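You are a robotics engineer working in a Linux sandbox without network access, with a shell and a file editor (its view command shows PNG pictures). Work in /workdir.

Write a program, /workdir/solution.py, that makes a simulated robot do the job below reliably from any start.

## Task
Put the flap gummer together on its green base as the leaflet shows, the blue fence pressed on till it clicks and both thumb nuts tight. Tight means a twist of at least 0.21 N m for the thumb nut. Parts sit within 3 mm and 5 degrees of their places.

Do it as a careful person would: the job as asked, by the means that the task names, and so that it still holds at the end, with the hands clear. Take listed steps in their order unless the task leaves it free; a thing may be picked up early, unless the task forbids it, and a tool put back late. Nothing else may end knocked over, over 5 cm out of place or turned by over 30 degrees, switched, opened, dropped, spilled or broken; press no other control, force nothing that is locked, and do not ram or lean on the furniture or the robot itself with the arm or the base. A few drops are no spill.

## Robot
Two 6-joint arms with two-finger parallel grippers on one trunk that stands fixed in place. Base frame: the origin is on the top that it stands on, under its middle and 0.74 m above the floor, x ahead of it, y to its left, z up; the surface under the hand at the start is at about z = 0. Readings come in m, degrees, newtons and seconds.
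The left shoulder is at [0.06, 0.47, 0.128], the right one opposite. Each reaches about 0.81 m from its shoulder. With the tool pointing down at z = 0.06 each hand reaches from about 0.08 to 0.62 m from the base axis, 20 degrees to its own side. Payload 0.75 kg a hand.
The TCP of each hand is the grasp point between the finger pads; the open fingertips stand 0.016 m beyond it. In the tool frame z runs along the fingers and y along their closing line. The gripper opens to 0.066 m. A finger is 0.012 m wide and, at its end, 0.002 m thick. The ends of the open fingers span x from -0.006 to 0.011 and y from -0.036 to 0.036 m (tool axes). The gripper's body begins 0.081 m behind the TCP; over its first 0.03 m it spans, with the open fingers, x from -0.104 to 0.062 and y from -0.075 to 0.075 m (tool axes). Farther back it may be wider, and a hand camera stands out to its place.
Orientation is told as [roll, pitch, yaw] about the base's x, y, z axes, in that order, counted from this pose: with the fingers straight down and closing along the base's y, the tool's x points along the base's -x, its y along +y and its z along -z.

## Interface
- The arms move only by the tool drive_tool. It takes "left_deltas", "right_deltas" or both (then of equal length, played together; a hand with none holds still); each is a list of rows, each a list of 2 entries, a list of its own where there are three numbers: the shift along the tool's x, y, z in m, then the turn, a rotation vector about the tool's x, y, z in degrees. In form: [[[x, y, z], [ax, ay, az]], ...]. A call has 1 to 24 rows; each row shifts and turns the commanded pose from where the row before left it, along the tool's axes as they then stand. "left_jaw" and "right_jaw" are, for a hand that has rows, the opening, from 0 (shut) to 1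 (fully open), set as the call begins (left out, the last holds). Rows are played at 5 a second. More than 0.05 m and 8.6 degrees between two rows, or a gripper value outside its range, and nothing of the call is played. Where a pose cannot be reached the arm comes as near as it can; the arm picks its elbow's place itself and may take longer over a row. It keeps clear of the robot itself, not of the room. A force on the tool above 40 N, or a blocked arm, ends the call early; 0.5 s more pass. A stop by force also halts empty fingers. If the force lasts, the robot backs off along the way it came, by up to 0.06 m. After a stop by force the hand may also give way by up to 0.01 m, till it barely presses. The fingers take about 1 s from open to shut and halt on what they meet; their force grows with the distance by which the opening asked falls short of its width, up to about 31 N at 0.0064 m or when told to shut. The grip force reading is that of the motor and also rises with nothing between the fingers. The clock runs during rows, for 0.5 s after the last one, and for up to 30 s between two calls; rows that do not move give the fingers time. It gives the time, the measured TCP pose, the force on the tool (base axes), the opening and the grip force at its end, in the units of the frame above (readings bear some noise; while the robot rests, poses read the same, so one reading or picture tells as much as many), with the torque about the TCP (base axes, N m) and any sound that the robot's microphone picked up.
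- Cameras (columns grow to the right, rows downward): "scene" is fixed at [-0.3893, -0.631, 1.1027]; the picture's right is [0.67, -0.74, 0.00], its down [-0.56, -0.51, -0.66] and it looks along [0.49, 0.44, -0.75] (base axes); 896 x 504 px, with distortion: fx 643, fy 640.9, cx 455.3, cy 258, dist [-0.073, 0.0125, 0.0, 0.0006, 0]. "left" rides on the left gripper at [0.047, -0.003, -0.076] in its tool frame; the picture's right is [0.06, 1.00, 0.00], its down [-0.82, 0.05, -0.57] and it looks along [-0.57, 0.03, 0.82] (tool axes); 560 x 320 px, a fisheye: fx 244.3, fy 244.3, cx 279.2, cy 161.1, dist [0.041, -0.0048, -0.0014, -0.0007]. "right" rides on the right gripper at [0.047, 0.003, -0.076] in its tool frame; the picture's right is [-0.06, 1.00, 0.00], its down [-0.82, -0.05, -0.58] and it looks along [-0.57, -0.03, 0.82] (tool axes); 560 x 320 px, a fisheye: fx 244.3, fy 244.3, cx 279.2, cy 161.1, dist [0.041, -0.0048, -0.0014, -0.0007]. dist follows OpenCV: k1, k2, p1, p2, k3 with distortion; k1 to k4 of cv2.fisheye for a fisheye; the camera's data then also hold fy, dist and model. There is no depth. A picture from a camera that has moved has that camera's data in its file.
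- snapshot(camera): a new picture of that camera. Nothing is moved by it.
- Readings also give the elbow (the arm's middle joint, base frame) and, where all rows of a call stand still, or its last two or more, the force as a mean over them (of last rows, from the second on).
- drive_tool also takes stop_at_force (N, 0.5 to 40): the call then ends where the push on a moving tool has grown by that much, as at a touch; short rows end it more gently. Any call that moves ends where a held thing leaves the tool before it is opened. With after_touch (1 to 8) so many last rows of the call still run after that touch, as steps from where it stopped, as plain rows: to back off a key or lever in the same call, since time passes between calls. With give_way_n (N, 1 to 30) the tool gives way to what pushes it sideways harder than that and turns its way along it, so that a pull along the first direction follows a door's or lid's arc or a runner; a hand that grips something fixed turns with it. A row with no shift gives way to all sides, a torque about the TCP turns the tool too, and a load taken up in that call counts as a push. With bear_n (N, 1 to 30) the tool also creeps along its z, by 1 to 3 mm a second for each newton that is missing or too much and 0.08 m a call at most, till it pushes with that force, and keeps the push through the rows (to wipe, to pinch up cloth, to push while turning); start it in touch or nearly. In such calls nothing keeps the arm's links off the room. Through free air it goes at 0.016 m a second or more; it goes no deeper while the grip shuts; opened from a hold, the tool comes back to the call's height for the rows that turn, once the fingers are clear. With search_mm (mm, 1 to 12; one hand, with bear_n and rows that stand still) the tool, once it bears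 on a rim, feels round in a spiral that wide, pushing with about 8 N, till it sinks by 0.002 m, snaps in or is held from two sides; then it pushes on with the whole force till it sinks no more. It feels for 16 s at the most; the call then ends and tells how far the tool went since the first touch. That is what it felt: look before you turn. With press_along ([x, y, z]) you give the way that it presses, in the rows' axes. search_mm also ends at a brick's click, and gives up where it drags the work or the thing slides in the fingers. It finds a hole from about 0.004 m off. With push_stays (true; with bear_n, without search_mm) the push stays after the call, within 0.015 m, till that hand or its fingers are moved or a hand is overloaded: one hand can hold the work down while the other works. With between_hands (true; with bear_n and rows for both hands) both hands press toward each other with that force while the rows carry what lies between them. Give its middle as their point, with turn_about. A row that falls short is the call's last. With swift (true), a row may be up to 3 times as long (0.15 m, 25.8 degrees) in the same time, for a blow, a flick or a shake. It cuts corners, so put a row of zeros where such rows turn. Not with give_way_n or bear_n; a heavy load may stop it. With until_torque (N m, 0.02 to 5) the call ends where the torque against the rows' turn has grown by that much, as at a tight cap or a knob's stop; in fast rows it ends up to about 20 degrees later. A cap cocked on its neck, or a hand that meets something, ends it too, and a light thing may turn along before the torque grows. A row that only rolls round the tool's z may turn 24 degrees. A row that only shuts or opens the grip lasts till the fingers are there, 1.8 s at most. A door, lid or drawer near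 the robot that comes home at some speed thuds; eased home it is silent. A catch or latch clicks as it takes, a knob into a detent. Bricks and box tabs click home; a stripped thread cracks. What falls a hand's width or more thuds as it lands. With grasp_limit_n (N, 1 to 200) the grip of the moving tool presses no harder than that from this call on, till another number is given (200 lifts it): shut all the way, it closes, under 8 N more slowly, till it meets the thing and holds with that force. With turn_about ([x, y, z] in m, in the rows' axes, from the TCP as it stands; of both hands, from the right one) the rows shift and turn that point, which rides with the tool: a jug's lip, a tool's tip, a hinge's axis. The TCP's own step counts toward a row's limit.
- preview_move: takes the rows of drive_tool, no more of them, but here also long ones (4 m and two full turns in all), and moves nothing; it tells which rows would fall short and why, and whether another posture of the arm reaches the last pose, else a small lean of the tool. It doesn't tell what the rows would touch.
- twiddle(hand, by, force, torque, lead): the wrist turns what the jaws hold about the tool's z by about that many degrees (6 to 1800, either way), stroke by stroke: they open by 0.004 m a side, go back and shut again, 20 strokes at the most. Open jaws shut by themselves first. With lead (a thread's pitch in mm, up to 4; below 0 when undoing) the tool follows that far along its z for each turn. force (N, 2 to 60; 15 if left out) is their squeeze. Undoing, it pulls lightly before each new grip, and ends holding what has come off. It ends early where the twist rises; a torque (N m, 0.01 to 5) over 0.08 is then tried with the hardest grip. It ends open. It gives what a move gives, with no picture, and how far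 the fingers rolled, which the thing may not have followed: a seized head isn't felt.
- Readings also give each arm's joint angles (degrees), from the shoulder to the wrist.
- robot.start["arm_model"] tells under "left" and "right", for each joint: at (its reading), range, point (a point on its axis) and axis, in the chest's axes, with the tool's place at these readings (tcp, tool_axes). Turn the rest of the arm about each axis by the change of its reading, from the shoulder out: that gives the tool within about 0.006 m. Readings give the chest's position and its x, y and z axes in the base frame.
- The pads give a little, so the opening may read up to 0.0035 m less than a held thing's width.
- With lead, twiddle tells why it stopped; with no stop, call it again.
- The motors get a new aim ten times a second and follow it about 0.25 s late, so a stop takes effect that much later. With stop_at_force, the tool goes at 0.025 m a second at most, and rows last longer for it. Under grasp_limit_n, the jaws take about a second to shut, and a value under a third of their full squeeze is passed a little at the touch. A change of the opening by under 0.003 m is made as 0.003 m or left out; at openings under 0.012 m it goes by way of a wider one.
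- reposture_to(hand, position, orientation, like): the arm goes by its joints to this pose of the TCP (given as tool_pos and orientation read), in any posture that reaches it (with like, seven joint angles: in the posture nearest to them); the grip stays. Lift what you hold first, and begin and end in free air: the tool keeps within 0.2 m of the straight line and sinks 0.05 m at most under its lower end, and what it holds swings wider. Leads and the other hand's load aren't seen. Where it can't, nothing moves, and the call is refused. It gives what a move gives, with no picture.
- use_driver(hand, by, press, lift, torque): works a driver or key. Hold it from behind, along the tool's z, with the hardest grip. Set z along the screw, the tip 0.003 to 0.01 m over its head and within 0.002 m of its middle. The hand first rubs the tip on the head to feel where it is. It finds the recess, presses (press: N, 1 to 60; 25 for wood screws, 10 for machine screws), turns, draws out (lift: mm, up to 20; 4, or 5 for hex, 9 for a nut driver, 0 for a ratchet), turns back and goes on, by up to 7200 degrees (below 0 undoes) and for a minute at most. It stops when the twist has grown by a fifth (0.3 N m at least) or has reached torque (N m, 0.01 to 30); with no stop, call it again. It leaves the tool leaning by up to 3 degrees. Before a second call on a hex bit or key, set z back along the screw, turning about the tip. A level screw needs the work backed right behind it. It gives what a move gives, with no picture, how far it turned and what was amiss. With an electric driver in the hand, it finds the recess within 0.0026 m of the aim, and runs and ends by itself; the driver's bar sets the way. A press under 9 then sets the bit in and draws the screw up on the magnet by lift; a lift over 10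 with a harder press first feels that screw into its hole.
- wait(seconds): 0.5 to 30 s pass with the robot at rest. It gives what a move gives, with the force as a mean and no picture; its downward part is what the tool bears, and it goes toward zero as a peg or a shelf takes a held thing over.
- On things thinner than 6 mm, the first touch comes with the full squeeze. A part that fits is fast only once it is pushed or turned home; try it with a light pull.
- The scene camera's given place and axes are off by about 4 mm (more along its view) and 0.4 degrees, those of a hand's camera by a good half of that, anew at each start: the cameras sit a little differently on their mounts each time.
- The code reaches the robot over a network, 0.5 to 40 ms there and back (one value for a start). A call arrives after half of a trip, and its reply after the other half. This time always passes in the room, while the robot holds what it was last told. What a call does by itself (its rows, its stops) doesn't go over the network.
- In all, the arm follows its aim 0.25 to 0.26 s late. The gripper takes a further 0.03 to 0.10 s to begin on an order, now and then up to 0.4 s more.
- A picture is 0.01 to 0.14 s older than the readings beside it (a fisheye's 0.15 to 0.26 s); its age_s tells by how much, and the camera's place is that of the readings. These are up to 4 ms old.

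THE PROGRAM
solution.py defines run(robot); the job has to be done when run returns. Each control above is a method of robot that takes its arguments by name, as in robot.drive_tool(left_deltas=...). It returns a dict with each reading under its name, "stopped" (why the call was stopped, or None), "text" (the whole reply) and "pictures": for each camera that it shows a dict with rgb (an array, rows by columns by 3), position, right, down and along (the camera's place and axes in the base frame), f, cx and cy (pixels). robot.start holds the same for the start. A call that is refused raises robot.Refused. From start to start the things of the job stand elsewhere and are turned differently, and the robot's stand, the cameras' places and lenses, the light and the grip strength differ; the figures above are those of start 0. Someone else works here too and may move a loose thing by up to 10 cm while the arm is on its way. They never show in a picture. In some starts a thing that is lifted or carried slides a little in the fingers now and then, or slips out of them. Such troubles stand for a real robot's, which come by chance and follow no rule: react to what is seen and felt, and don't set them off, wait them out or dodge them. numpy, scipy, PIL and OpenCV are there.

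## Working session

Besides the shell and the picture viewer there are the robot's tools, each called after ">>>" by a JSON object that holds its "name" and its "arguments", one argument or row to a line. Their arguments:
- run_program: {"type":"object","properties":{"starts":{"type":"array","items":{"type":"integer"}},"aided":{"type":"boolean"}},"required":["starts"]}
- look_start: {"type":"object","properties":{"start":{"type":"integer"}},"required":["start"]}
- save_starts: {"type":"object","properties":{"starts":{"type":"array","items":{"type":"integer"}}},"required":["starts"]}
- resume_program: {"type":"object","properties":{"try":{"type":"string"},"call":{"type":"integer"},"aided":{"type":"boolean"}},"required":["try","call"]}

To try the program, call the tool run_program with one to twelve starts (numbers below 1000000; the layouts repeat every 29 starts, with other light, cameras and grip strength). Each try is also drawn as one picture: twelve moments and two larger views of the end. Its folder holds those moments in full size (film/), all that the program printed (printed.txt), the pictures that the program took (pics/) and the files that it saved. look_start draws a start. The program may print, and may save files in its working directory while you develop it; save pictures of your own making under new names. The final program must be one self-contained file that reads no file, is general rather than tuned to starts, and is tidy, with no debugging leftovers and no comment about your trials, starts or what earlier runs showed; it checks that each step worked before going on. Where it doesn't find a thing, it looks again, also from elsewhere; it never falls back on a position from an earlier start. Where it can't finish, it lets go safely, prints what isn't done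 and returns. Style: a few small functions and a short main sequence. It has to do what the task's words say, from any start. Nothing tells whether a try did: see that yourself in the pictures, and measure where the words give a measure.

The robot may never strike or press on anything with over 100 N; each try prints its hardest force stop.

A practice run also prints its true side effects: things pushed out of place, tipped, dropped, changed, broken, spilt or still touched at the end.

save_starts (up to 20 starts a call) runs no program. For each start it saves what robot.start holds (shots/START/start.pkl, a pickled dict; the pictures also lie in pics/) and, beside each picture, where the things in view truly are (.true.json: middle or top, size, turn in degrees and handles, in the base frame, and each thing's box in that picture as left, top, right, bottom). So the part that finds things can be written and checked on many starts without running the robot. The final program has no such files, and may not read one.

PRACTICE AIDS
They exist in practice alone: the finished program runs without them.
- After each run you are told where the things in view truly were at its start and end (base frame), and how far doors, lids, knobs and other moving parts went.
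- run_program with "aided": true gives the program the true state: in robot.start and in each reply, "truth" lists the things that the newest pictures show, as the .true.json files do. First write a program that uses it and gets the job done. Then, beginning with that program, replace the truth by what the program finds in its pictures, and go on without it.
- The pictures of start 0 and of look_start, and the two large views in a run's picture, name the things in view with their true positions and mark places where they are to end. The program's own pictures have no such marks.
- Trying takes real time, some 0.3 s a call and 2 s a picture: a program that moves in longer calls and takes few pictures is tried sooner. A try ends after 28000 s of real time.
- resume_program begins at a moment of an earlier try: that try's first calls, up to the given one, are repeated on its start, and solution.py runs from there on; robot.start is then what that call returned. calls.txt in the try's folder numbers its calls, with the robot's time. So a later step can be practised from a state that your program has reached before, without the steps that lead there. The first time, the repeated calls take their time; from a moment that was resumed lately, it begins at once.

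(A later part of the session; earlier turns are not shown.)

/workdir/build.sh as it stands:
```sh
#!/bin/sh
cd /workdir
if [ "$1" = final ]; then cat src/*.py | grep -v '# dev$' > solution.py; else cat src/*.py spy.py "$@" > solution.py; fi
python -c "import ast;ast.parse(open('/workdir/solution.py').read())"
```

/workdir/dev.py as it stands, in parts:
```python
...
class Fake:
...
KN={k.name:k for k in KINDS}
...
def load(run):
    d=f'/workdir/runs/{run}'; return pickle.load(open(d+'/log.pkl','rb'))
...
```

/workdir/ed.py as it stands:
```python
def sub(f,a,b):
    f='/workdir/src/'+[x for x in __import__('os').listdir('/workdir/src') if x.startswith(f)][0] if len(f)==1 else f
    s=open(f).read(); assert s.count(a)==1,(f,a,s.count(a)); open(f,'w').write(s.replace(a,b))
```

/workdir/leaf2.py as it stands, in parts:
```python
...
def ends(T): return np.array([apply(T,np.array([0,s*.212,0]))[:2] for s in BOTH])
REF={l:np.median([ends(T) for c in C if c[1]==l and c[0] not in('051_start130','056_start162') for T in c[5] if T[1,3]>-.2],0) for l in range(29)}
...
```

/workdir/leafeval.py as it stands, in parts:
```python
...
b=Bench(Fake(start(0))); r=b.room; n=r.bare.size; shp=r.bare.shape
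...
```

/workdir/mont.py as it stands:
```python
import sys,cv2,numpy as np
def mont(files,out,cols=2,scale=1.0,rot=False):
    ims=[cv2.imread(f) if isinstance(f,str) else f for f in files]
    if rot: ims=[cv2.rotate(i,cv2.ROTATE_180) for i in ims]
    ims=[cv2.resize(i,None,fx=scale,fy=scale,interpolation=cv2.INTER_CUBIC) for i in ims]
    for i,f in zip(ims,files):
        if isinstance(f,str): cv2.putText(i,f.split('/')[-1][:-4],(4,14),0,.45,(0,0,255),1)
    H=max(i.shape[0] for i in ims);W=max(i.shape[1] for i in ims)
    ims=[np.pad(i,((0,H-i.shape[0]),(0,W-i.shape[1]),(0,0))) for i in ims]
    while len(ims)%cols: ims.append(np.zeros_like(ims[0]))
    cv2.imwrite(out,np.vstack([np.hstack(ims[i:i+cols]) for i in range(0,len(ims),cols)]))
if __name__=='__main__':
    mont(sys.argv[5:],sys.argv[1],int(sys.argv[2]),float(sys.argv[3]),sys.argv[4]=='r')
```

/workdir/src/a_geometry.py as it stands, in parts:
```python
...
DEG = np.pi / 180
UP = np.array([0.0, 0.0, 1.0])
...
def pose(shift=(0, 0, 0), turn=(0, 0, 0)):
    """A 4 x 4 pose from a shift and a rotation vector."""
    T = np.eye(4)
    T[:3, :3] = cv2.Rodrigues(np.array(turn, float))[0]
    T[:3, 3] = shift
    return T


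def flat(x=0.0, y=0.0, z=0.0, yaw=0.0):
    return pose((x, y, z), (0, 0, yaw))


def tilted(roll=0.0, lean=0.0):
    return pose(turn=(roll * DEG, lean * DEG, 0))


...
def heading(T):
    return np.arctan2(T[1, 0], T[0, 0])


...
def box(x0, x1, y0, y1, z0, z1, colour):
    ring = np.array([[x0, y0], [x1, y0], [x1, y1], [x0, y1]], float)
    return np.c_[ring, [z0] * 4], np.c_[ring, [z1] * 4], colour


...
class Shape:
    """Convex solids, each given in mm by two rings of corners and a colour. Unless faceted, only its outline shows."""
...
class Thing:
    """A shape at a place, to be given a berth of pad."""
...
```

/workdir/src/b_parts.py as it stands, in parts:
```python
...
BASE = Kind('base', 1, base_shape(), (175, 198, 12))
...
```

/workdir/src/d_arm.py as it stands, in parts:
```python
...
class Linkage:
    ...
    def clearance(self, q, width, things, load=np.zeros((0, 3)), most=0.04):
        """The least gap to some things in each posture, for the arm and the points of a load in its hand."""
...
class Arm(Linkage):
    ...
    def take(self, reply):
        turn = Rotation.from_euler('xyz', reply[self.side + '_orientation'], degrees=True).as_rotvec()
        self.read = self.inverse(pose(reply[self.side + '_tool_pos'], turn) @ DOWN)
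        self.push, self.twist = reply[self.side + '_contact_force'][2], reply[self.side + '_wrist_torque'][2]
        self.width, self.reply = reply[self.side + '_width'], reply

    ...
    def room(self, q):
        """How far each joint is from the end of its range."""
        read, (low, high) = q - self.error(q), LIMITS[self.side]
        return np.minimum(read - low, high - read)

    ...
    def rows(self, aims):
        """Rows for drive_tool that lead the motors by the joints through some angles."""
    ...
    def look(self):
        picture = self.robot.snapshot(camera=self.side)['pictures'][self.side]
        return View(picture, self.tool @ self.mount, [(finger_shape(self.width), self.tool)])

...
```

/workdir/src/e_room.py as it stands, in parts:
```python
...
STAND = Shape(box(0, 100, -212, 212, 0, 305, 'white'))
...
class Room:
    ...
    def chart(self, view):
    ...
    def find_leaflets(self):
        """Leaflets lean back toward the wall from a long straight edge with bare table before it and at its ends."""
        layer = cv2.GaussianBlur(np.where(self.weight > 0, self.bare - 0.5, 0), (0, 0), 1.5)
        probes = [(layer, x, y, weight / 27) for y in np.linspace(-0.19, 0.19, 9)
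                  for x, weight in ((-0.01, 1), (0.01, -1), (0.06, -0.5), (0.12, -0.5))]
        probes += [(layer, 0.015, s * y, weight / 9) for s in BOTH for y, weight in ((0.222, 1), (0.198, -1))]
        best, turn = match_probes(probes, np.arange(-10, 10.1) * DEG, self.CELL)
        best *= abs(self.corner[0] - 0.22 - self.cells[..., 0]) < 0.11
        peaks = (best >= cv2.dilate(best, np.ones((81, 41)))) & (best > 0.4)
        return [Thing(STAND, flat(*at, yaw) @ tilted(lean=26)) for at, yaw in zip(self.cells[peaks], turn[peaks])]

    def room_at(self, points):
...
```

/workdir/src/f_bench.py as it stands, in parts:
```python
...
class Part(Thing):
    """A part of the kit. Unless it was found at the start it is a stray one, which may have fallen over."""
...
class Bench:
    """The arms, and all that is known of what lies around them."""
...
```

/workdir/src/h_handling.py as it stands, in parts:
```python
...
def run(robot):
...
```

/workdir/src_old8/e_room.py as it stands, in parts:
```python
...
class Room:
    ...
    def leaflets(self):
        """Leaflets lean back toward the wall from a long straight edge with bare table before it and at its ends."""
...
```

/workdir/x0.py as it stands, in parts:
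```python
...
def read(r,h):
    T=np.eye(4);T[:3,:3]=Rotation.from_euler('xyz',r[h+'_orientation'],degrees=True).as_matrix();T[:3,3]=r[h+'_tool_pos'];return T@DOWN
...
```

```bash
cd /workdir; rm -rf src_old16; cp -r src src_old16; python - <<'E'
from ed import sub
sub('e','''        self.erase([])
        x, y, _ = self.cells[self.free > 0.02].T
        self.corner = np.array([max(x.max(), 0.6), max(y.max(), self.span - 0.02)]) + 0.02
        walls = Shape(box(0, 1000, -3000, 1000, -1000, 2000, 'table'), box(-3000, 1000, 0, 1000, -1000, 2000, 'table'))
        self.leaflets = self.find_leaflets()
        self.things = [*self.robot, Thing(walls, flat(*self.corner)), *self.leaflets]

    def erase(self, things):
        """Take things that are known by themselves off the chart, with their shadows."""
        self.known |= clearance(self.cells[:, :, None] + 0.01 * UP, 0, things) < 0.02
        self.free = cv2.distanceTransform((self.bare | self.known).astype(np.uint8), cv2.DIST_L2, 5) * self.CELL
''','''        x, y, _ = self.cells[self.depth(self.bare) > 0.02].T
        self.corner = np.array([x[y > -0.25].max(initial=0.6), y.max(initial=self.span - 0.02)]) + 0.02
        self.erase([])

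    def depth(self, area):
        """How far each cell lies inside an area."""
        return cv2.distanceTransform(area.astype(np.uint8), cv2.DIST_L2, 5) * self.CELL

    def erase(self, things):
        """Take things that are known by themselves off the chart, with their shadows, and read the rest anew."""
        self.known |= clearance(self.cells[:, :, None] + 0.01 * UP, 0, things) < 0.02
        self.free, self.leaflets = self.depth(self.bare | self.known), self.find_leaflets()
        self.things = [*self.robot, Thing(WALLS, flat(*self.corner)), *self.leaflets]
''')
sub('e','''STAND = Shape(box(0, 100, -212, 212, 0, 305, 'white'))
''','''STAND = Shape(box(0, 100, -212, 212, 0, 305, 'white'))
WALLS = Shape(box(0, 1000, -3000, 1000, -1000, 2000, 'table'), box(-3000, 1000, 0, 1000, -1000, 2000, 'table'))
''')
sub('e','''        layer = cv2.GaussianBlur(np.where(self.weight > 0, self.bare - 0.5, 0), (0, 0), 1.5)
        probes = [(layer, x, y, weight / 27) for y in np.linspace(-0.19, 0.19, 9)
                  for x, weight in ((-0.01, 1), (0.01, -1), (0.06, -0.5), (0.12, -0.5))]
''','''        layer = cv2.GaussianBlur(0.5 * self.bare - 0.5 * ((self.weight > 0) & ~self.bare & ~self.known), (0, 0), 1.2)
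        probes = [(layer, x, y, weight / 51) for y in np.linspace(-0.19, 0.19, 17)
                  for x, weight in ((-0.01, 1), (0.01, -1.4), (0.06, -0.3), (0.12, -0.3))]
''')
sub('f','''    def forget(self, part):
''','''    def add(self, part):
        self.parts.append(part)
        self.room.erase([part])

    def forget(self, part):
''')
sub('f','''                    return bench.parts.append(part)
        if reach''','''                    return bench.add(part)
        if reach''')
sub('f','''            return bench.parts.append(part)''','''            return bench.add(part)''')
E
diff src_old16 src; cat > leaf4.py <<'E'
"""replays the charting of a survey with the old and the new code"""
import sys,os,glob,pickle,numpy as np
from multiprocessing import Pool
import dev
from dev import *
OLD={'say':lambda *a:0}
for f in sorted(glob.glob('/workdir/src_old16/[a-y]_*.py')): exec(compile(open(f).read(),f,'exec'),OLD)
from leaf2 import REF,ends
def job(run):
    st,log=load(run); ck=pickle.load(open(f'runs/{run}/check.pkl','rb'))[0]
    rb=Fake(st); b=Bench(rb); old=OLD['Room'](b.arms); old.chart(b.scene)
    for a,d in zip(b.arms,ck['arms']): a.offsets=d['offsets']; a.mount=d['mount']
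    arms={a.side:a for a in b.arms}; l=int(run.split('start')[1])%29
    def state(r):
        M=[t.pose for t in r.leaflets if t.pose[1,3]>-.2]
        return '%s/%d'%('-' if not M else 'X' if len(M)>1 else '%.0f'%(abs(ends(M[0])-REF[l]).max()*1000),len(r.leaflets))
    o,w=[state(old)],[state(b.room)]; views=[]
    for n,(name,kw,r) in enumerate(log[:ck['call']]):
        if name=='snapshot':
            a=arms[kw['camera']]; rb.pic=r['pictures'][a.side]; views.append(a.look())
        elif isinstance(r,dict) and 'left_width' in r:
            for a in b.arms: a.take(r)
    for v in views[8:]:
        old.chart(v); b.room.chart(v); o.append(state(old)); w.append(state(b.room))
    b.room.erase([Thing(BASE.shape,ck['base']),*[Part(KN[n],T) for n,T,_ in ck['parts']]])
    return f'{run} old {" ".join(o)} {old.corner.round(3)}\n{" "*len(run)} new {" ".join(w)} => {state(b.room)} {b.room.corner.round(3)}'
if __name__=='__main__':
    runs=[os.path.basename(d) for d in sorted(glob.glob('runs/05[0-36]_start*')) if os.path.exists(d+'/log.pkl')]
    with Pool(2) as p:
        for s in p.imap(job,runs[::-1]): print(s,flush=True)
E
timeout 500 python leaf4.py
```

```text
diff src_old16/e_room.py src/e_room.py
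5a6
> WALLS = Shape(box(0, 1000, -3000, 1000, -1000, 2000, 'table'), box(-3000, 1000, 0, 1000, -1000, 2000, 'table'))
35a37,38
>         x, y, _ = self.cells[self.depth(self.bare) > 0.02].T
>         self.corner = np.array([x[y > -0.25].max(initial=0.6), y.max(initial=self.span - 0.02)]) + 0.02
37,41c40,43
<         x, y, _ = self.cells[self.free > 0.02].T
<         self.corner = np.array([max(x.max(), 0.6), max(y.max(), self.span - 0.02)]) + 0.02
<         walls = Shape(box(0, 1000, -3000, 1000, -1000, 2000, 'table'), box(-3000, 1000, 0, 1000, -1000, 2000, 'table'))
<         self.leaflets = self.find_leaflets()
<         self.things = [*self.robot, Thing(walls, flat(*self.corner)), *self.leaflets]
---
> 
>     def depth(self, area):
>         """How far each cell lies inside an area."""
>         return cv2.distanceTransform(area.astype(np.uint8), cv2.DIST_L2, 5) * self.CELL
44c46
<         """Take things that are known by themselves off the chart, with their shadows."""
---
>         """Take things that are known by themselves off the chart, with their shadows, and read the rest anew."""
46c48,49
<         self.free = cv2.distanceTransform((self.bare | self.known).astype(np.uint8), cv2.DIST_L2, 5) * self.CELL
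---
>         self.free, self.leaflets = self.depth(self.bare | self.known), self.find_leaflets()
>         self.things = [*self.robot, Thing(WALLS, flat(*self.corner)), *self.leaflets]
50,52c53,55
<         layer = cv2.GaussianBlur(np.where(self.weight > 0, self.bare - 0.5, 0), (0, 0), 1.5)
<         probes = [(layer, x, y, weight / 27) for y in np.linspace(-0.19, 0.19, 9)
<                   for x, weight in ((-0.01, 1), (0.01, -1), (0.06, -0.5), (0.12, -0.5))]
---
>         layer = cv2.GaussianBlur(0.5 * self.bare - 0.5 * ((self.weight > 0) & ~self.bare & ~self.known), (0, 0), 1.2)
>         probes = [(layer, x, y, weight / 51) for y in np.linspace(-0.19, 0.19, 17)
>                   for x, weight in ((-0.01, 1), (0.01, -1.4), (0.06, -0.3), (0.12, -0.3))]
diff src_old16/f_bench.py src/f_bench.py
40a41,44
>     def add(self, part):
>         self.parts.append(part)
>         self.room.erase([part])
> 
336c340
<                     return bench.parts.append(part)
---
>                     return bench.add(part)
338c342
<             return bench.parts.append(part)
---
>             return bench.add(part)
056_start162 old 273/2 X/3 X/3 X/3 X/3 X/3 X/3 57/2 52/2 52/2 57/2 57/2 57/2 57/2 45/2 45/2 45/2 45/2 [0.75  0.655]
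             new X/3 X/3 X/3 X/3 X/3 X/3 X/3 52/2 52/2 52/2 8/2 8/2 8/2 8/2 8/2 8/2 8/2 8/2 => 10/2 [0.75  0.655]
053_start155 old 7/1 7/1 12/1 55/1 55/1 10/1 25/1 25/1 25/2 10/2 7/2 7/2 7/2 7/2 7/2 7/2 10/2 10/2 10/2 10/2 [0.705 0.745]
             new 1/1 1/1 12/1 25/1 25/1 25/1 25/1 25/1 25/2 15/2 5/2 5/2 5/2 5/2 5/2 5/2 10/2 10/2 10/2 10/2 => 10/2 [0.705 0.745]
053_start154 old 35/2 12/2 27/2 27/2 20/2 4/2 4/2 0/2 0/2 0/2 0/2 0/2 0/2 0/2 0/2 0/2 0/2 0/2 [0.75 0.65]
             new 19/2 12/2 27/2 27/2 32/2 4/2 4/2 4/2 4/2 4/2 4/2 0/2 0/2 0/2 0/2 0/2 0/2 0/2 => 0/2 [0.75 0.65]
053_start153 old 15/2 5/2 12/2 12/2 0/2 0/2 0/2 0/2 0/2 0/2 0/2 0/2 0/2 0/2 0/2 0/2 0/2 0/2 [0.75 0.65]
             new 15/2 10/2 9/2 9/2 5/2 0/2 0/2 0/2 0/2 0/2 0/2 0/2 0/2 0/2 0/2 0/2 0/2 0/2 => 0/2 [0.745 0.65 ]
053_start152 old 19/2 14/2 15/2 15/2 0/2 0/2 0/2 0/2 0/2 0/2 0/2 0/2 0/2 0/2 0/2 0/2 0/2 0/2 [0.755 0.65 ]
             new 15/2 20/2 35/2 35/2 0/2 0/2 0/2 0/2 0/2 0/2 0/2 0/2 0/2 0/2 0/2 0/2 0/2 0/2 => 0/2 [0.755 0.65 ]
053_start151 old 12/1 12/1 12/1 12/1 3/1 3/1 8/1 12/1 12/1 3/1 3/1 3/1 3/1 3/1 3/1 3/1 3/1 3/2 [0.755 0.65 ]
             new 12/1 12/1 12/1 12/1 3/1 3/1 8/1 8/1 8/1 3/1 3/1 3/1 3/1 3/1 3/1 3/1 3/1 3/2 => 3/2 [0.755 0.65 ]
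053_start150 old 55/2 20/2 20/2 15/2 15/2 10/1 5/1 5/1 17/1 17/1 17/2 5/2 5/2 5/2 5/2 5/2 5/2 10/2 [0.7  0.64]
             new 60/2 17/2 17/2 10/2 10/2 10/2 10/2 10/2 14/2 14/2 14/2 5/2 5/2 5/2 5/2 5/2 5/2 10/2 => 6/2 [0.7  0.64]
053_start149 old -/1 23/2 20/2 20/2 11/2 7/2 4/2 4/2 4/2 4/2 4/2 4/2 4/2 4/2 4/2 4/2 4/2 4/2 [0.745 0.645]
             new 14/2 25/2 20/2 20/2 15/2 15/2 4/2 4/2 4/2 5/2 5/2 5/2 5/2 5/2 5/2 5/2 5/2 5/2 => 5/2 [0.745 0.645]
053_start148 old 19/2 12/2 30/2 14/2 14/2 9/2 5/2 5/2 5/2 5/2 5/2 5/2 5/2 5/2 5/2 5/2 5/2 [0.75  0.645]
             new 14/2 12/2 47/2 14/2 14/2 14/2 5/2 5/2 5/2 5/2 5/2 5/2 5/2 5/2 5/2 5/2 5/2 => 5/2 [0.75  0.645]
053_start147 old 30/2 30/2 16/2 16/2 10/2 7/2 7/2 7/2 7/2 7/2 7/2 7/2 7/2 7/2 7/2 10/2 10/2 10/2 10/2 10/2 10/2 [0.755 0.795]
             new 15/2 15/2 16/2 16/2 10/2 7/2 7/2 7/2 7/2 7/2 7/2 7/2 7/2 7/2 7/2 7/2 10/2 15/2 15/2 15/2 10/2 => 10/2 [0.755 0.795]
053_start146 old 7/2 3/2 5/2 5/2 7/2 7/2 7/2 7/2 7/2 7/2 7/2 7/2 7/2 7/2 3/2 3/2 3/2 3/2 [0.705 0.69 ]
             new 3/2 3/2 5/2 5/2 9/2 9/2 5/2 5/2 5/2 9/2 9/2 9/2 9/2 9/2 3/2 3/2 3/2 3/2 => 3/2 [0.705 0.69 ]
053_start145 old 42/2 X/3 X/3 5/2 5/2 5/2 5/2 5/2 5/2 5/2 5/2 5/2 5/2 0/2 0/2 0/2 0/2 [0.745 0.6  ]
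             new 42/2 5/2 5/2 5/2 5/2 5/2 5/2 5/2 5/2 5/2 5/2 5/2 5/2 0/2 0/2 0/2 0/2 => 0/2 [0.745 0.6  ]
053_start144 old 10/1 5/1 5/1 5/1 10/1 5/1 5/2 3/2 3/2 3/2 3/2 3/2 3/2 3/2 3/2 3/2 3/2 3/2 -/0 [0.965 0.6  ]
             new 10/1 X/2 X/3 5/2 10/2 5/2 5/2 3/2 3/2 3/2 3/2 3/2 3/2 3/2 3/2 3/2 3/2 3/2 3/1 => 3/1 [0.7 0.6]
052_start143 old 25/2 10/2 10/2 10/2 12/2 5/2 5/2 5/2 5/2 5/2 5/2 5/2 5/2 5/2 5/2 5/2 5/2 5/2 [0.765 0.66 ]
             new 25/2 10/2 10/2 10/2 12/2 5/2 5/2 5/2 5/2 5/2 5/2 5/2 5/2 5/2 5/2 5/2 5/2 5/2 => 5/2 [0.765 0.66 ]
052_start142 old 20/2 28/2 9/2 9/2 10/2 10/2 10/2 10/2 7/2 7/2 5/2 5/2 0/2 0/2 0/2 0/2 0/2 [0.695 0.595]
             new 20/2 21/2 9/2 9/2 12/2 12/2 10/2 10/2 7/2 7/2 5/2 5/2 0/2 0/2 0/2 0/2 0/2 => 0/2 [0.695 0.595]
052_start141 old 20/2 10/2 17/2 9/2 9/2 9/2 5/2 5/2 5/2 0/2 0/2 5/2 5/2 5/2 5/2 5/2 5/2 5/2 [0.74 0.65]
             new 20/2 10/2 17/2 9/2 9/2 9/2 5/2 5/2 5/2 5/2 5/2 5/2 5/2 5/2 5/2 5/2 5/2 5/2 => 5/2 [0.74 0.65]
052_start140 old 20/2 26/2 12/2 12/2 5/2 5/2 15/2 4/2 4/2 4/2 4/2 4/2 0/2 0/2 0/2 0/2 0/2 0/2 [0.76 0.65]
             new 20/2 26/2 12/2 12/2 9/2 9/2 5/2 5/2 5/2 5/2 5/2 5/2 0/2 0/2 0/2 0/2 0/2 0/2 => 0/2 [0.76 0.65]
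052_start139 old -/1 13/2 13/2 3/2 3/2 3/2 3/2 3/2 3/2 3/2 3/2 3/2 3/2 3/2 3/2 3/2 3/2 3/2 [0.705 0.6  ]
             new 23/2 7/2 13/2 3/2 3/2 3/2 3/2 3/2 3/2 3/2 3/2 3/2 3/2 3/2 3/2 3/2 3/2 3/2 => 3/2 [0.7 0.6]
052_start138 old 10/1 10/1 5/1 9/1 9/1 5/1 5/1 5/1 5/1 5/1 5/1 5/1 5/2 5/2 5/2 0/2 0/2 0/2 0/2 0/2 [0.75 0.75]
             new 21/1 21/1 9/1 5/1 5/1 5/1 5/1 5/1 5/1 5/1 5/1 5/1 5/2 5/2 5/2 0/2 0/2 0/2 0/2 0/2 => 0/2 [0.75 0.75]
052_start137 old 12/1 7/1 14/1 14/1 14/1 14/1 7/1 7/1 7/1 2/1 2/1 2/1 2/2 2/2 2/2 2/2 2/2 2/2 [0.76  0.645]
             new 12/1 7/1 14/1 14/1 14/1 14/1 7/1 7/1 7/1 2/1 2/1 2/1 2/2 2/2 2/2 2/2 2/2 2/2 => 2/2 [0.76  0.645]
052_start136 old 19/2 40/2 15/2 11/2 11/2 2/2 2/2 3/2 3/2 3/2 3/2 3/2 3/2 3/2 3/2 3/2 3/2 3/2 3/2 [0.71 0.59]
             new 19/2 50/2 15/2 X/3 X/3 2/2 2/2 X/3 2/2 X/3 X/3 X/3 X/3 X/3 X/3 X/3 X/3 X/3 6/2 => 6/2 [0.71 0.59]
052_start135 old 14/2 14/2 10/2 9/2 9/2 9/2 7/2 7/2 4/2 4/2 4/2 4/2 4/2 4/2 4/2 4/2 4/2 4/2 4/2 [0.76  0.645]
             new 14/2 14/2 10/2 9/2 9/2 5/2 7/2 7/2 7/2 7/2 7/2 7/2 7/2 7/2 7/2 7/2 7/2 7/2 7/2 => 7/2 [0.76  0.645]
052_start134 old 233/1 43/1 11/1 11/1 11/2 11/2 7/2 7/2 7/2 5/2 5/2 2/2 2/2 2/2 2/2 2/2 [0.685 0.595]
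             new 231/1 43/1 X/2 X/2 X/3 X/3 7/2 7/2 7/2 5/2 5/2 2/2 2/2 2/2 2/2 2/2 => 2/2 [0.685 0.595]
052_start133 old 29/2 24/2 75/2 75/2 75/2 47/2 49/2 49/2 49/2 57/2 57/2 57/2 43/2 43/2 38/2 38/2 43/2 8/2 [0.75 0.65]
             new X/3 X/3 10/2 10/2 10/2 8/2 4/2 4/2 4/2 15/2 15/2 15/2 5/2 5/2 5/2 5/2 5/2 4/2 => 8/2 [0.75 0.65]
052_start132 old 18/2 18/2 5/2 5/2 5/2 5/2 9/2 9/2 4/2 4/2 4/2 4/2 4/2 4/2 4/2 4/2 4/2 [0.705 0.59 ]
             new 21/2 18/2 16/2 9/2 9/2 9/2 9/2 9/2 4/2 4/2 4/2 4/2 4/2 4/2 4/2 4/2 4/2 => 4/2 [0.705 0.59 ]
051_start131 old 8/1 8/1 8/1 8/1 8/1 10/1 10/1 10/1 10/1 10/1 10/1 10/1 3/1 3/2 3/2 3/2 3/2 3/2 3/2 [0.75  0.705]
             new 8/1 8/1 8/1 8/1 8/1 10/1 10/1 10/1 10/1 10/1 10/1 10/1 6/1 6/2 6/2 3/2 3/2 3/2 3/2 => 10/2 [0.75  0.705]
051_start130 old 92/1 92/1 0/1 0/1 5/1 5/1 5/1 7/1 7/1 7/1 5/2 5/2 5/2 5/2 5/2 5/2 81/2 81/2 [0.745 0.6  ]
             new 92/1 7/1 0/1 0/1 4/1 4/1 4/1 7/1 7/1 7/1 5/2 5/2 76/2 5/2 5/2 5/2 9/2 9/2 => 9/2 [0.745 0.6  ]
051_start129 old 6/2 6/2 20/2 20/2 20/2 20/2 20/2 20/2 20/2 17/2 17/2 2/2 2/2 2/2 6/2 6/2 2/2 2/2 [0.755 0.645]
             new 6/2 6/2 20/2 20/2 17/2 17/2 17/2 17/2 20/2 20/2 20/2 6/2 6/2 6/2 10/2 10/2 6/2 2/2 => 2/2 [0.755 0.645]
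051_start128 old -/1 37/2 10/2 10/2 9/2 4/2 5/2 5/2 5/2 0/2 0/2 0/2 0/2 0/2 0/2 0/2 0/2 [0.705 0.595]
             new -/1 37/2 10/2 10/2 17/2 4/2 5/2 5/2 5/2 0/2 5/2 0/2 0/2 0/2 0/2 0/2 0/2 => 0/2 [0.705 0.595]
051_start127 old 25/2 25/2 20/2 20/2 20/2 20/2 16/2 5/2 5/2 0/2 0/2 0/2 0/2 0/2 0/2 0/2 0/2 0/2 [0.755 0.65 ]
             new 25/2 25/2 20/2 20/2 12/2 12/2 16/2 0/2 0/2 0/2 0/2 0/2 0/2 0/2 0/2 0/2 0/2 0/2 => 0/2 [0.745 0.65 ]
051_start126 old 10/1 12/1 10/1 15/1 15/1 15/1 35/2 35/2 35/2 35/2 35/2 5/2 5/2 5/2 5/2 5/2 5/2 5/2 5/2 1/2 [0.7   0.745]
             new 10/1 12/1 10/1 15/1 15/1 15/1 15/2 15/2 5/2 5/2 4/2 5/2 5/2 5/2 5/2 5/2 5/2 5/2 5/2 5/2 => 5/2 [0.7   0.745]
051_start125 old 5/2 5/2 10/2 5/2 5/2 9/2 5/2 5/2 5/2 9/2 9/2 9/2 12/2 12/2 12/2 12/2 12/2 12/2 [0.745 0.65 ]
             new 5/2 5/2 10/2 5/2 5/2 12/2 12/2 12/2 12/2 12/2 12/2 12/2 12/2 12/2 12/2 12/2 12/2 12/2 => 12/2 [0.745 0.65 ]
051_start124 old 5/2 5/2 5/2 5/2 5/2 5/2 5/2 5/2 5/2 5/2 5/2 9/2 9/2 9/2 9/2 9/2 9/2 5/2 [0.75 0.65]
             new 5/2 9/2 10/2 5/2 5/2 5/2 5/2 5/2 9/2 5/2 5/2 9/2 9/2 9/2 9/2 9/2 9/2 5/2 => 5/2 [0.75 0.65]
051_start123 old 7/2 7/1 90/1 90/1 10/1 10/1 12/1 7/2 12/2 12/2 12/2 12/2 12/2 0/2 0/2 0/2 0/2 [0.755 0.65 ]
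             new 7/2 7/1 20/1 20/1 5/1 5/1 7/2 7/2 7/2 7/2 7/2 7/2 7/2 0/2 0/2 0/2 0/2 => 0/2 [0.755 0.65 ]
051_start122 old 13/2 13/2 53/2 53/2 48/2 48/2 3/2 3/2 3/2 3/2 3/2 3/2 3/2 3/2 3/2 3/2 3/2 [0.75  0.645]
             new 13/3 13/2 53/2 53/2 8/2 8/2 3/2 3/2 3/2 3/2 3/2 3/2 3/2 3/2 3/2 3/2 3/2 => 3/2 [0.75  0.645]
051_start120 old 38/2 20/2 20/2 20/2 4/2 4/2 5/2 5/2 4/2 4/2 4/2 4/2 4/2 4/2 4/2 5/2 5/2 [0.745 0.645]
             new 38/2 10/2 25/2 25/2 7/2 7/2 5/2 7/2 5/2 5/2 5/2 5/2 5/2 5/2 5/2 5/2 5/2 => 5/2 [0.745 0.645]
051_start119 old 20/2 22/2 17/2 5/2 5/2 9/2 9/2 9/2 9/2 4/2 4/2 4/2 4/2 4/2 4/2 4/2 4/2 4/2 [0.76  0.645]
             new 20/2 X/3 22/2 5/2 5/2 5/2 5/2 5/2 5/2 5/2 5/2 5/2 4/2 4/2 4/2 4/2 4/2 4/2 => 4/2 [0.75  0.645]
050_start121 old 10/2 15/2 5/2 5/2 5/2 5/2 5/2 5/2 3/2 3/2 3/2 3/2 3/2 3/2 3/2 3/2 3/2 [0.7   0.645]
             new 10/2 15/2 5/2 5/2 5/2 5/2 5/2 5/2 3/2 3/2 3/2 3/2 3/2 3/2 7/2 7/2 7/2 => 3/2 [0.7   0.645]
050_start120 old 38/2 15/2 20/2 20/2 5/2 5/2 4/2 4/2 4/2 4/2 4/2 4/2 4/2 4/2 4/2 5/2 5/2 [0.75  0.645]
             new 38/2 25/2 25/2 25/2 9/2 9/2 4/2 4/2 4/2 4/2 4/2 4/2 4/2 4/2 4/2 5/2 5/2 => 5/2 [0.75  0.645]
050_start119 old 20/2 22/2 17/2 5/2 5/2 9/2 9/2 9/2 9/2 4/2 4/2 4/2 4/2 4/2 4/2 4/2 4/2 4/2 [0.76  0.645]
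             new 20/2 22/2 22/2 5/2 5/2 5/2 5/2 5/2 5/2 5/2 5/2 5/2 4/2 4/2 4/2 4/2 5/2 5/2 => 5/2 [0.75  0.645]
050_start118 old 4/1 17/1 5/1 5/1 12/1 12/1 12/1 17/1 17/1 17/1 5/1 5/1 5/1 7/1 7/1 7/1 7/1 7/1 7/2 7/2 [0.755 0.8  ]
             new 4/1 17/1 5/1 5/1 10/1 10/1 10/1 10/1 10/1 10/1 10/1 10/1 10/1 7/1 7/1 7/1 7/1 7/1 7/2 9/2 => 7/2 [0.755 0.8  ]
050_start117 old 23/2 17/2 12/2 12/2 5/2 5/2 5/2 3/2 3/2 3/2 3/2 3/2 3/2 3/2 3/2 3/2 3/2 3/2 3/2 [0.705 0.69 ]
             new 18/2 17/2 12/2 12/2 5/2 5/2 5/2 3/2 3/2 3/2 3/2 3/2 3/2 3/2 3/2 3/2 3/2 3/2 3/2 => 3/2 [0.705 0.69 ]
050_start116 old 10/2 12/2 12/2 12/2 12/2 5/2 5/2 5/2 5/2 5/2 5/2 5/2 5/2 5/2 5/2 5/2 5/2 5/2 [0.745 0.6  ]
             new 10/2 12/2 12/2 12/2 12/2 12/2 5/2 5/2 9/2 5/2 5/2 5/2 5/2 5/2 5/2 5/2 5/2 5/2 => 5/2 [0.745 0.6  ]
050_start115 old 5/2 5/2 3/2 5/2 5/2 5/2 5/2 5/2 3/2 3/2 3/2 3/2 3/2 3/2 3/2 3/2 3/2 3/2 3/2 [0.7 0.6]
             new 5/2 5/2 8/2 5/2 5/2 5/2 5/2 5/2 3/2 3/2 3/2 3/2 3/2 3/2 3/2 3/2 3/2 3/2 3/2 => 3/2 [0.695 0.6  ]
050_start114 old 15/2 15/2 25/2 25/2 7/2 7/2 7/2 0/2 5/2 5/2 0/2 0/2 0/2 0/2 0/2 0/2 0/2 0/2 [0.755 0.655]
             new 15/2 15/2 25/2 25/2 7/2 7/2 7/2 0/2 5/2 5/2 0/2 0/2 0/2 0/2 0/2 0/2 0/2 0/2 => 0/2 [0.75  0.655]
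050_start112 old 10/1 10/1 12/1 9/1 9/1 9/1 0/2 0/2 0/2 0/2 0/2 0/2 0/2 0/2 0/2 0/2 0/2 [0.74 0.65]
             new 10/1 17/1 12/1 12/1 12/1 12/1 0/2 0/2 0/2 0/2 0/2 0/2 0/2 0/2 0/2 0/2 0/2 => 0/2 [0.74 0.65]
050_start111 old X/3 5/2 0/2 0/2 0/2 0/2 0/2 0/2 0/2 0/2 5/2 5/2 5/2 5/2 5/2 5/2 5/2 5/2 5/2 [0.76  0.645]
             new X/3 5/2 5/2 0/2 0/2 0/2 5/2 5/2 5/2 5/2 5/2 5/2 5/2 5/2 5/2 5/2 5/2 5/2 5/2 => 5/2 [0.76  0.645]
```

```bash
cd /workdir; cat > leaf5.py <<'E'
from leaf4 import *
_mp=G['match_probes']; LAST={}
def mp(p,y,c):
    out=_mp(p,y,c); LAST['best']=out[0].copy(); return out
G['match_probes']=mp
def job2(run):
    st,log=load(run); ck=pickle.load(open(f'runs/{run}/check.pkl','rb'))[0]
    rb=Fake(st); b=Bench(rb)
    for a,d in zip(b.arms,ck['arms']): a.offsets=d['offsets']; a.mount=d['mount']
    arms={a.side:a for a in b.arms}; l=int(run.split('start')[1])%29; r=b.room; rows=[]
    def state(k):
        for t in r.leaflets:
            j,i,_=((t.pose[:3,3]-r.cells[0,0])/r.CELL).round().astype(int); y=t.pose[1,3]
            good=abs(y-REF[l][:,1].mean())<.1 or -.68<y<-.36
            rows.append((run,k,good,y>-.3,round(float(LAST['best'][i,j]),2),(t.pose[:2,3]*1000).round().tolist(),round(heading(t.pose)/DEG),(r.corner*1000).round().tolist()))
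    state(0); views=[]
    for n,(name,kw,rr) in enumerate(log[:ck['call']]):
        if name=='snapshot':
            a=arms[kw['camera']]; rb.pic=rr['pictures'][a.side]; views.append(a.look())
        elif isinstance(rr,dict) and 'left_width' in rr:
            for a in b.arms: a.take(rr)
    for k,v in enumerate(views[8:]): r.chart(v); state(k+1)
    r.erase([Thing(BASE.shape,ck['base']),*[Part(KN[n],T) for n,T,_ in ck['parts']]]); state(99)
    return rows
if __name__=='__main__':
    runs=[os.path.basename(d) for d in sorted(glob.glob('runs/05[0-36]_start*')) if os.path.exists(d+'/log.pkl')]
    with Pool(2) as p: R=[x for rows in p.map(job2,runs) for x in rows]
    for x in R:
        if not x[2]: print(x)
    for main in(True,False):
        print('main' if main else 'second','final',np.sort([x[4] for x in R if x[2] and x[3]==main and x[1]==99])[:8],'first',np.sort([x[4] for x in R if x[2] and x[3]==main and x[1]==0])[:8], len([x for x in R if x[2] and x[3]==main and x[1]==99]),len(runs))
E
timeout 500 python leaf5.py
```

```text
('050_start111', 0, np.False_, np.True_, 0.51, [490.0, 275.0], 5, [755.0, 630.0])
('051_start119', 1, np.False_, np.True_, 0.41, [580.0, 305.0], -7, [755.0, 640.0])
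('051_start122', 0, np.False_, np.False_, 0.4, [410.0, -315.0], -4, [735.0, 645.0])
('052_start133', 0, np.False_, np.True_, 0.45, [450.0, 315.0], 3, [735.0, 650.0])
('052_start133', 1, np.False_, np.True_, 0.43, [455.0, 320.0], 4, [750.0, 650.0])
('052_start134', 0, np.False_, np.True_, 0.46, [515.0, 235.0], -7, [695.0, 600.0])
('052_start134', 2, np.False_, np.True_, 0.4, [510.0, 235.0], -9, [695.0, 600.0])
('052_start134', 3, np.False_, np.True_, 0.41, [510.0, 235.0], -9, [695.0, 600.0])
('052_start134', 4, np.False_, np.True_, 0.41, [510.0, 235.0], -9, [695.0, 600.0])
('052_start134', 5, np.False_, np.True_, 0.41, [510.0, 235.0], -9, [695.0, 600.0])
('052_start136', 3, np.False_, np.True_, 0.41, [530.0, 235.0], -2, [715.0, 600.0])
('052_start136', 4, np.False_, np.True_, 0.41, [530.0, 235.0], -2, [715.0, 600.0])
('052_start136', 7, np.False_, np.True_, 0.41, [530.0, 235.0], -3, [715.0, 600.0])
('052_start136', 9, np.False_, np.True_, 0.41, [525.0, 230.0], -5, [710.0, 595.0])
('052_start136', 10, np.False_, np.True_, 0.41, [525.0, 230.0], -5, [710.0, 595.0])
('052_start136', 11, np.False_, np.True_, 0.4, [525.0, 235.0], -3, [710.0, 590.0])
('052_start136', 12, np.False_, np.True_, 0.4, [525.0, 235.0], -3, [710.0, 590.0])
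('052_start136', 13, np.False_, np.True_, 0.4, [525.0, 235.0], -3, [710.0, 590.0])
('052_start136', 14, np.False_, np.True_, 0.4, [525.0, 235.0], -3, [710.0, 590.0])
('052_start136', 15, np.False_, np.True_, 0.41, [525.0, 235.0], -5, [710.0, 590.0])
('052_start136', 16, np.False_, np.True_, 0.41, [525.0, 235.0], -5, [710.0, 590.0])
('052_start136', 17, np.False_, np.True_, 0.41, [525.0, 235.0], -5, [710.0, 590.0])
('053_start144', 1, np.False_, np.True_, 0.41, [505.0, 310.0], 5, [690.0, 585.0])
('053_start144', 2, np.False_, np.True_, 0.41, [505.0, 310.0], 5, [690.0, 585.0])
('056_start162', 0, np.False_, np.True_, 0.44, [445.0, 300.0], 4, [715.0, 620.0])
('056_start162', 1, np.False_, np.True_, 0.44, [445.0, 300.0], 4, [740.0, 620.0])
('056_start162', 2, np.False_, np.True_, 0.45, [455.0, 310.0], 4, [750.0, 620.0])
('056_start162', 3, np.False_, np.True_, 0.45, [455.0, 310.0], 4, [750.0, 640.0])
('056_start162', 4, np.False_, np.True_, 0.46, [455.0, 310.0], 4, [750.0, 640.0])
('056_start162', 5, np.False_, np.True_, 0.46, [455.0, 310.0], 4, [750.0, 640.0])
('056_start162', 6, np.False_, np.True_, 0.46, [455.0, 310.0], 4, [750.0, 655.0])
main final [0.48 0.52 0.54 0.55 0.55 0.56 0.6  0.6 ] first [0.4  0.41 0.42 0.43 0.43 0.45 0.45 0.45] 47 47
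second final [0.46 0.48 0.51 0.52 0.53 0.53 0.55 0.55] first [0.41 0.43 0.43 0.44 0.45 0.47 0.47 0.48] 46 47
```

```bash
cd /workdir; python - <<'E'
from ed import sub
sub('e','''        peaks = (best >= cv2.dilate(best, np.ones((81, 41)))) & (best > 0.4)
        return [Thing(STAND, flat(*at, yaw) @ tilted(lean=26)) for at, yaw in zip(self.cells[peaks], turn[peaks])]
''','''        leaflets = []
        while best.max() > 0.42:
            peak = np.unravel_index(best.argmax(), best.shape)
            leaflets.append(Thing(STAND, flat(*self.cells[peak], turn[peak]) @ tilted(lean=26)))
            best *= abs(self.cells[..., 1] - self.cells[peak][1]) > STAND.size[1]
        return leaflets
''')
E
timeout 500 python leaf5.py; timeout 300 python leaf4.py | grep -o "=> .*" | awk '{print $2}' | sort | uniq -c
```

```text
('050_start111', 0, np.False_, np.True_, 0.51, [490.0, 275.0], 5, [755.0, 630.0])
('052_start134', 0, np.False_, np.True_, 0.46, [515.0, 235.0], -7, [695.0, 600.0])
('056_start162', 0, np.False_, np.True_, 0.44, [445.0, 300.0], 4, [715.0, 620.0])
('056_start162', 4, np.False_, np.True_, 0.46, [455.0, 310.0], 4, [750.0, 640.0])
('056_start162', 5, np.False_, np.True_, 0.46, [455.0, 310.0], 4, [750.0, 640.0])
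('056_start162', 6, np.False_, np.True_, 0.46, [455.0, 310.0], 4, [750.0, 655.0])
main final [0.48 0.52 0.54 0.55 0.55 0.56 0.6  0.6 ] first [0.42 0.43 0.43 0.45 0.45 0.45 0.45 0.46] 47 47
second final [0.46 0.48 0.51 0.52 0.53 0.53 0.55 0.55] first [0.43 0.43 0.44 0.45 0.47 0.47 0.48 0.49] 46 47
     12 0/2
      4 10/2
      1 12/2
      3 2/2
      1 3/1
      7 3/2
      2 4/2
     11 5/2
      2 6/2
      2 7/2
      1 8/2
      1 9/2
```

```bash
cd /workdir; ./build.sh; sed -n 1,70p src/e_room.py
```

```text
# ---------------------------------------------------------------- the room

STAND = Shape(box(0, 100, -212, 212, 0, 305, 'white'))
WALLS = Shape(box(0, 1000, -3000, 1000, -1000, 2000, 'table'), box(-3000, 1000, 0, 1000, -1000, 2000, 'table'))


def upright(height, T, pad):
    return Thing(Shape(slab(1, 1, 0, height, 'black')), T, pad)


def level_at(height):
    return Thing(Shape(slab(4000, 4000, -1000, 0, 'table')), flat(z=height))


class Room:
    """A chart of where the table is bare, and the walls, leaflets and parts of the robot that stand on it."""

    CELL = 5 * MM

    def __init__(self, arms):
        self.cells = np.stack(np.meshgrid(np.arange(-0.15, 0.95, self.CELL), np.arange(-0.9, 1.0, self.CELL), 0), -1)[:, :, 0]
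        self.sum, self.weight = np.zeros((2, *self.cells.shape[:2]))
        self.known = self.sum > 0
        self.robot = [upright(20, flat(), 0.054), upright(70, flat(), 0.042), upright(500, flat(z=0.095) @ tilted(lean=-19), 0.03)]
        self.robot += [upright(26, flat(*arm.shoulder[:2]), 0.12) for arm in arms]
        self.span = abs(arms[0].shoulder[1]) + 0.105

    def chart(self, view):
        pixels = view.project(self.cells).astype(np.float32)
        distance = norm(self.cells - view.pose[:3, 3], axis=-1)
        weight = cv2.remap(view.clear, pixels, None, cv2.INTER_NEAREST) * (distance < view.range + 0.1) / distance ** 8
        self.sum += weight * cv2.remap(likeness(cv2.GaussianBlur(view.image, (0, 0), 1), 'table'), pixels, None, cv2.INTER_LINEAR)
        self.weight += weight
        self.bare = cv2.morphologyEx((self.sum > 0.62 * self.weight).astype(np.uint8), cv2.MORPH_OPEN, np.ones((2, 2))) > 0
        x, y, _ = self.cells[self.depth(self.bare) > 0.02].T
        self.corner = np.array([x[y > -0.25].max(initial=0.6), y.max(initial=self.span - 0.02)]) + 0.02
        self.erase([])

    def depth(self, area):
        """How far each cell lies inside an area."""
        return cv2.distanceTransform(area.astype(np.uint8), cv2.DIST_L2, 5) * self.CELL

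    def erase(self, things):
        """Take things that are known by themselves off the chart, with their shadows, and read the rest anew."""
        self.known |= clearance(self.cells[:, :, None] + 0.01 * UP, 0, things) < 0.02
        self.free, self.leaflets = self.depth(self.bare | self.known), self.find_leaflets()
        self.things = [*self.robot, Thing(WALLS, flat(*self.corner)), *self.leaflets]

    def find_leaflets(self):
        """Leaflets lean back toward the wall from a long straight edge with bare table before it and at its ends."""
        layer = cv2.GaussianBlur(0.5 * self.bare - 0.5 * ((self.weight > 0) & ~self.bare & ~self.known), (0, 0), 1.2)
        probes = [(layer, x, y, weight / 51) for y in np.linspace(-0.19, 0.19, 17)
                  for x, weight in ((-0.01, 1), (0.01, -1.4), (0.06, -0.3), (0.12, -0.3))]
        probes += [(layer, 0.015, s * y, weight / 9) for s in BOTH for y, weight in ((0.222, 1), (0.198, -1))]
        best, turn = match_probes(probes, np.arange(-10, 10.1) * DEG, self.CELL)
        best *= abs(self.corner[0] - 0.22 - self.cells[..., 0]) < 0.11
        leaflets = []
        while best.max() > 0.42:
            peak = np.unravel_index(best.argmax(), best.shape)
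            leaflets.append(Thing(STAND, flat(*self.cells[peak], turn[peak]) @ tilted(lean=26)))
            best *= abs(self.cells[..., 1] - self.cells[peak][1]) > STAND.size[1]
        return leaflets

    def room_at(self, points):
        """How far these points are from anything but bare table."""
        j, i, _ = np.moveaxis(((points - self.cells[0, 0]) / self.CELL).round().astype(int), -1, 0)
        return self.free[np.clip(i, 0, self.free.shape[0] - 1), np.clip(j, 0, self.free.shape[1] - 1)]
```

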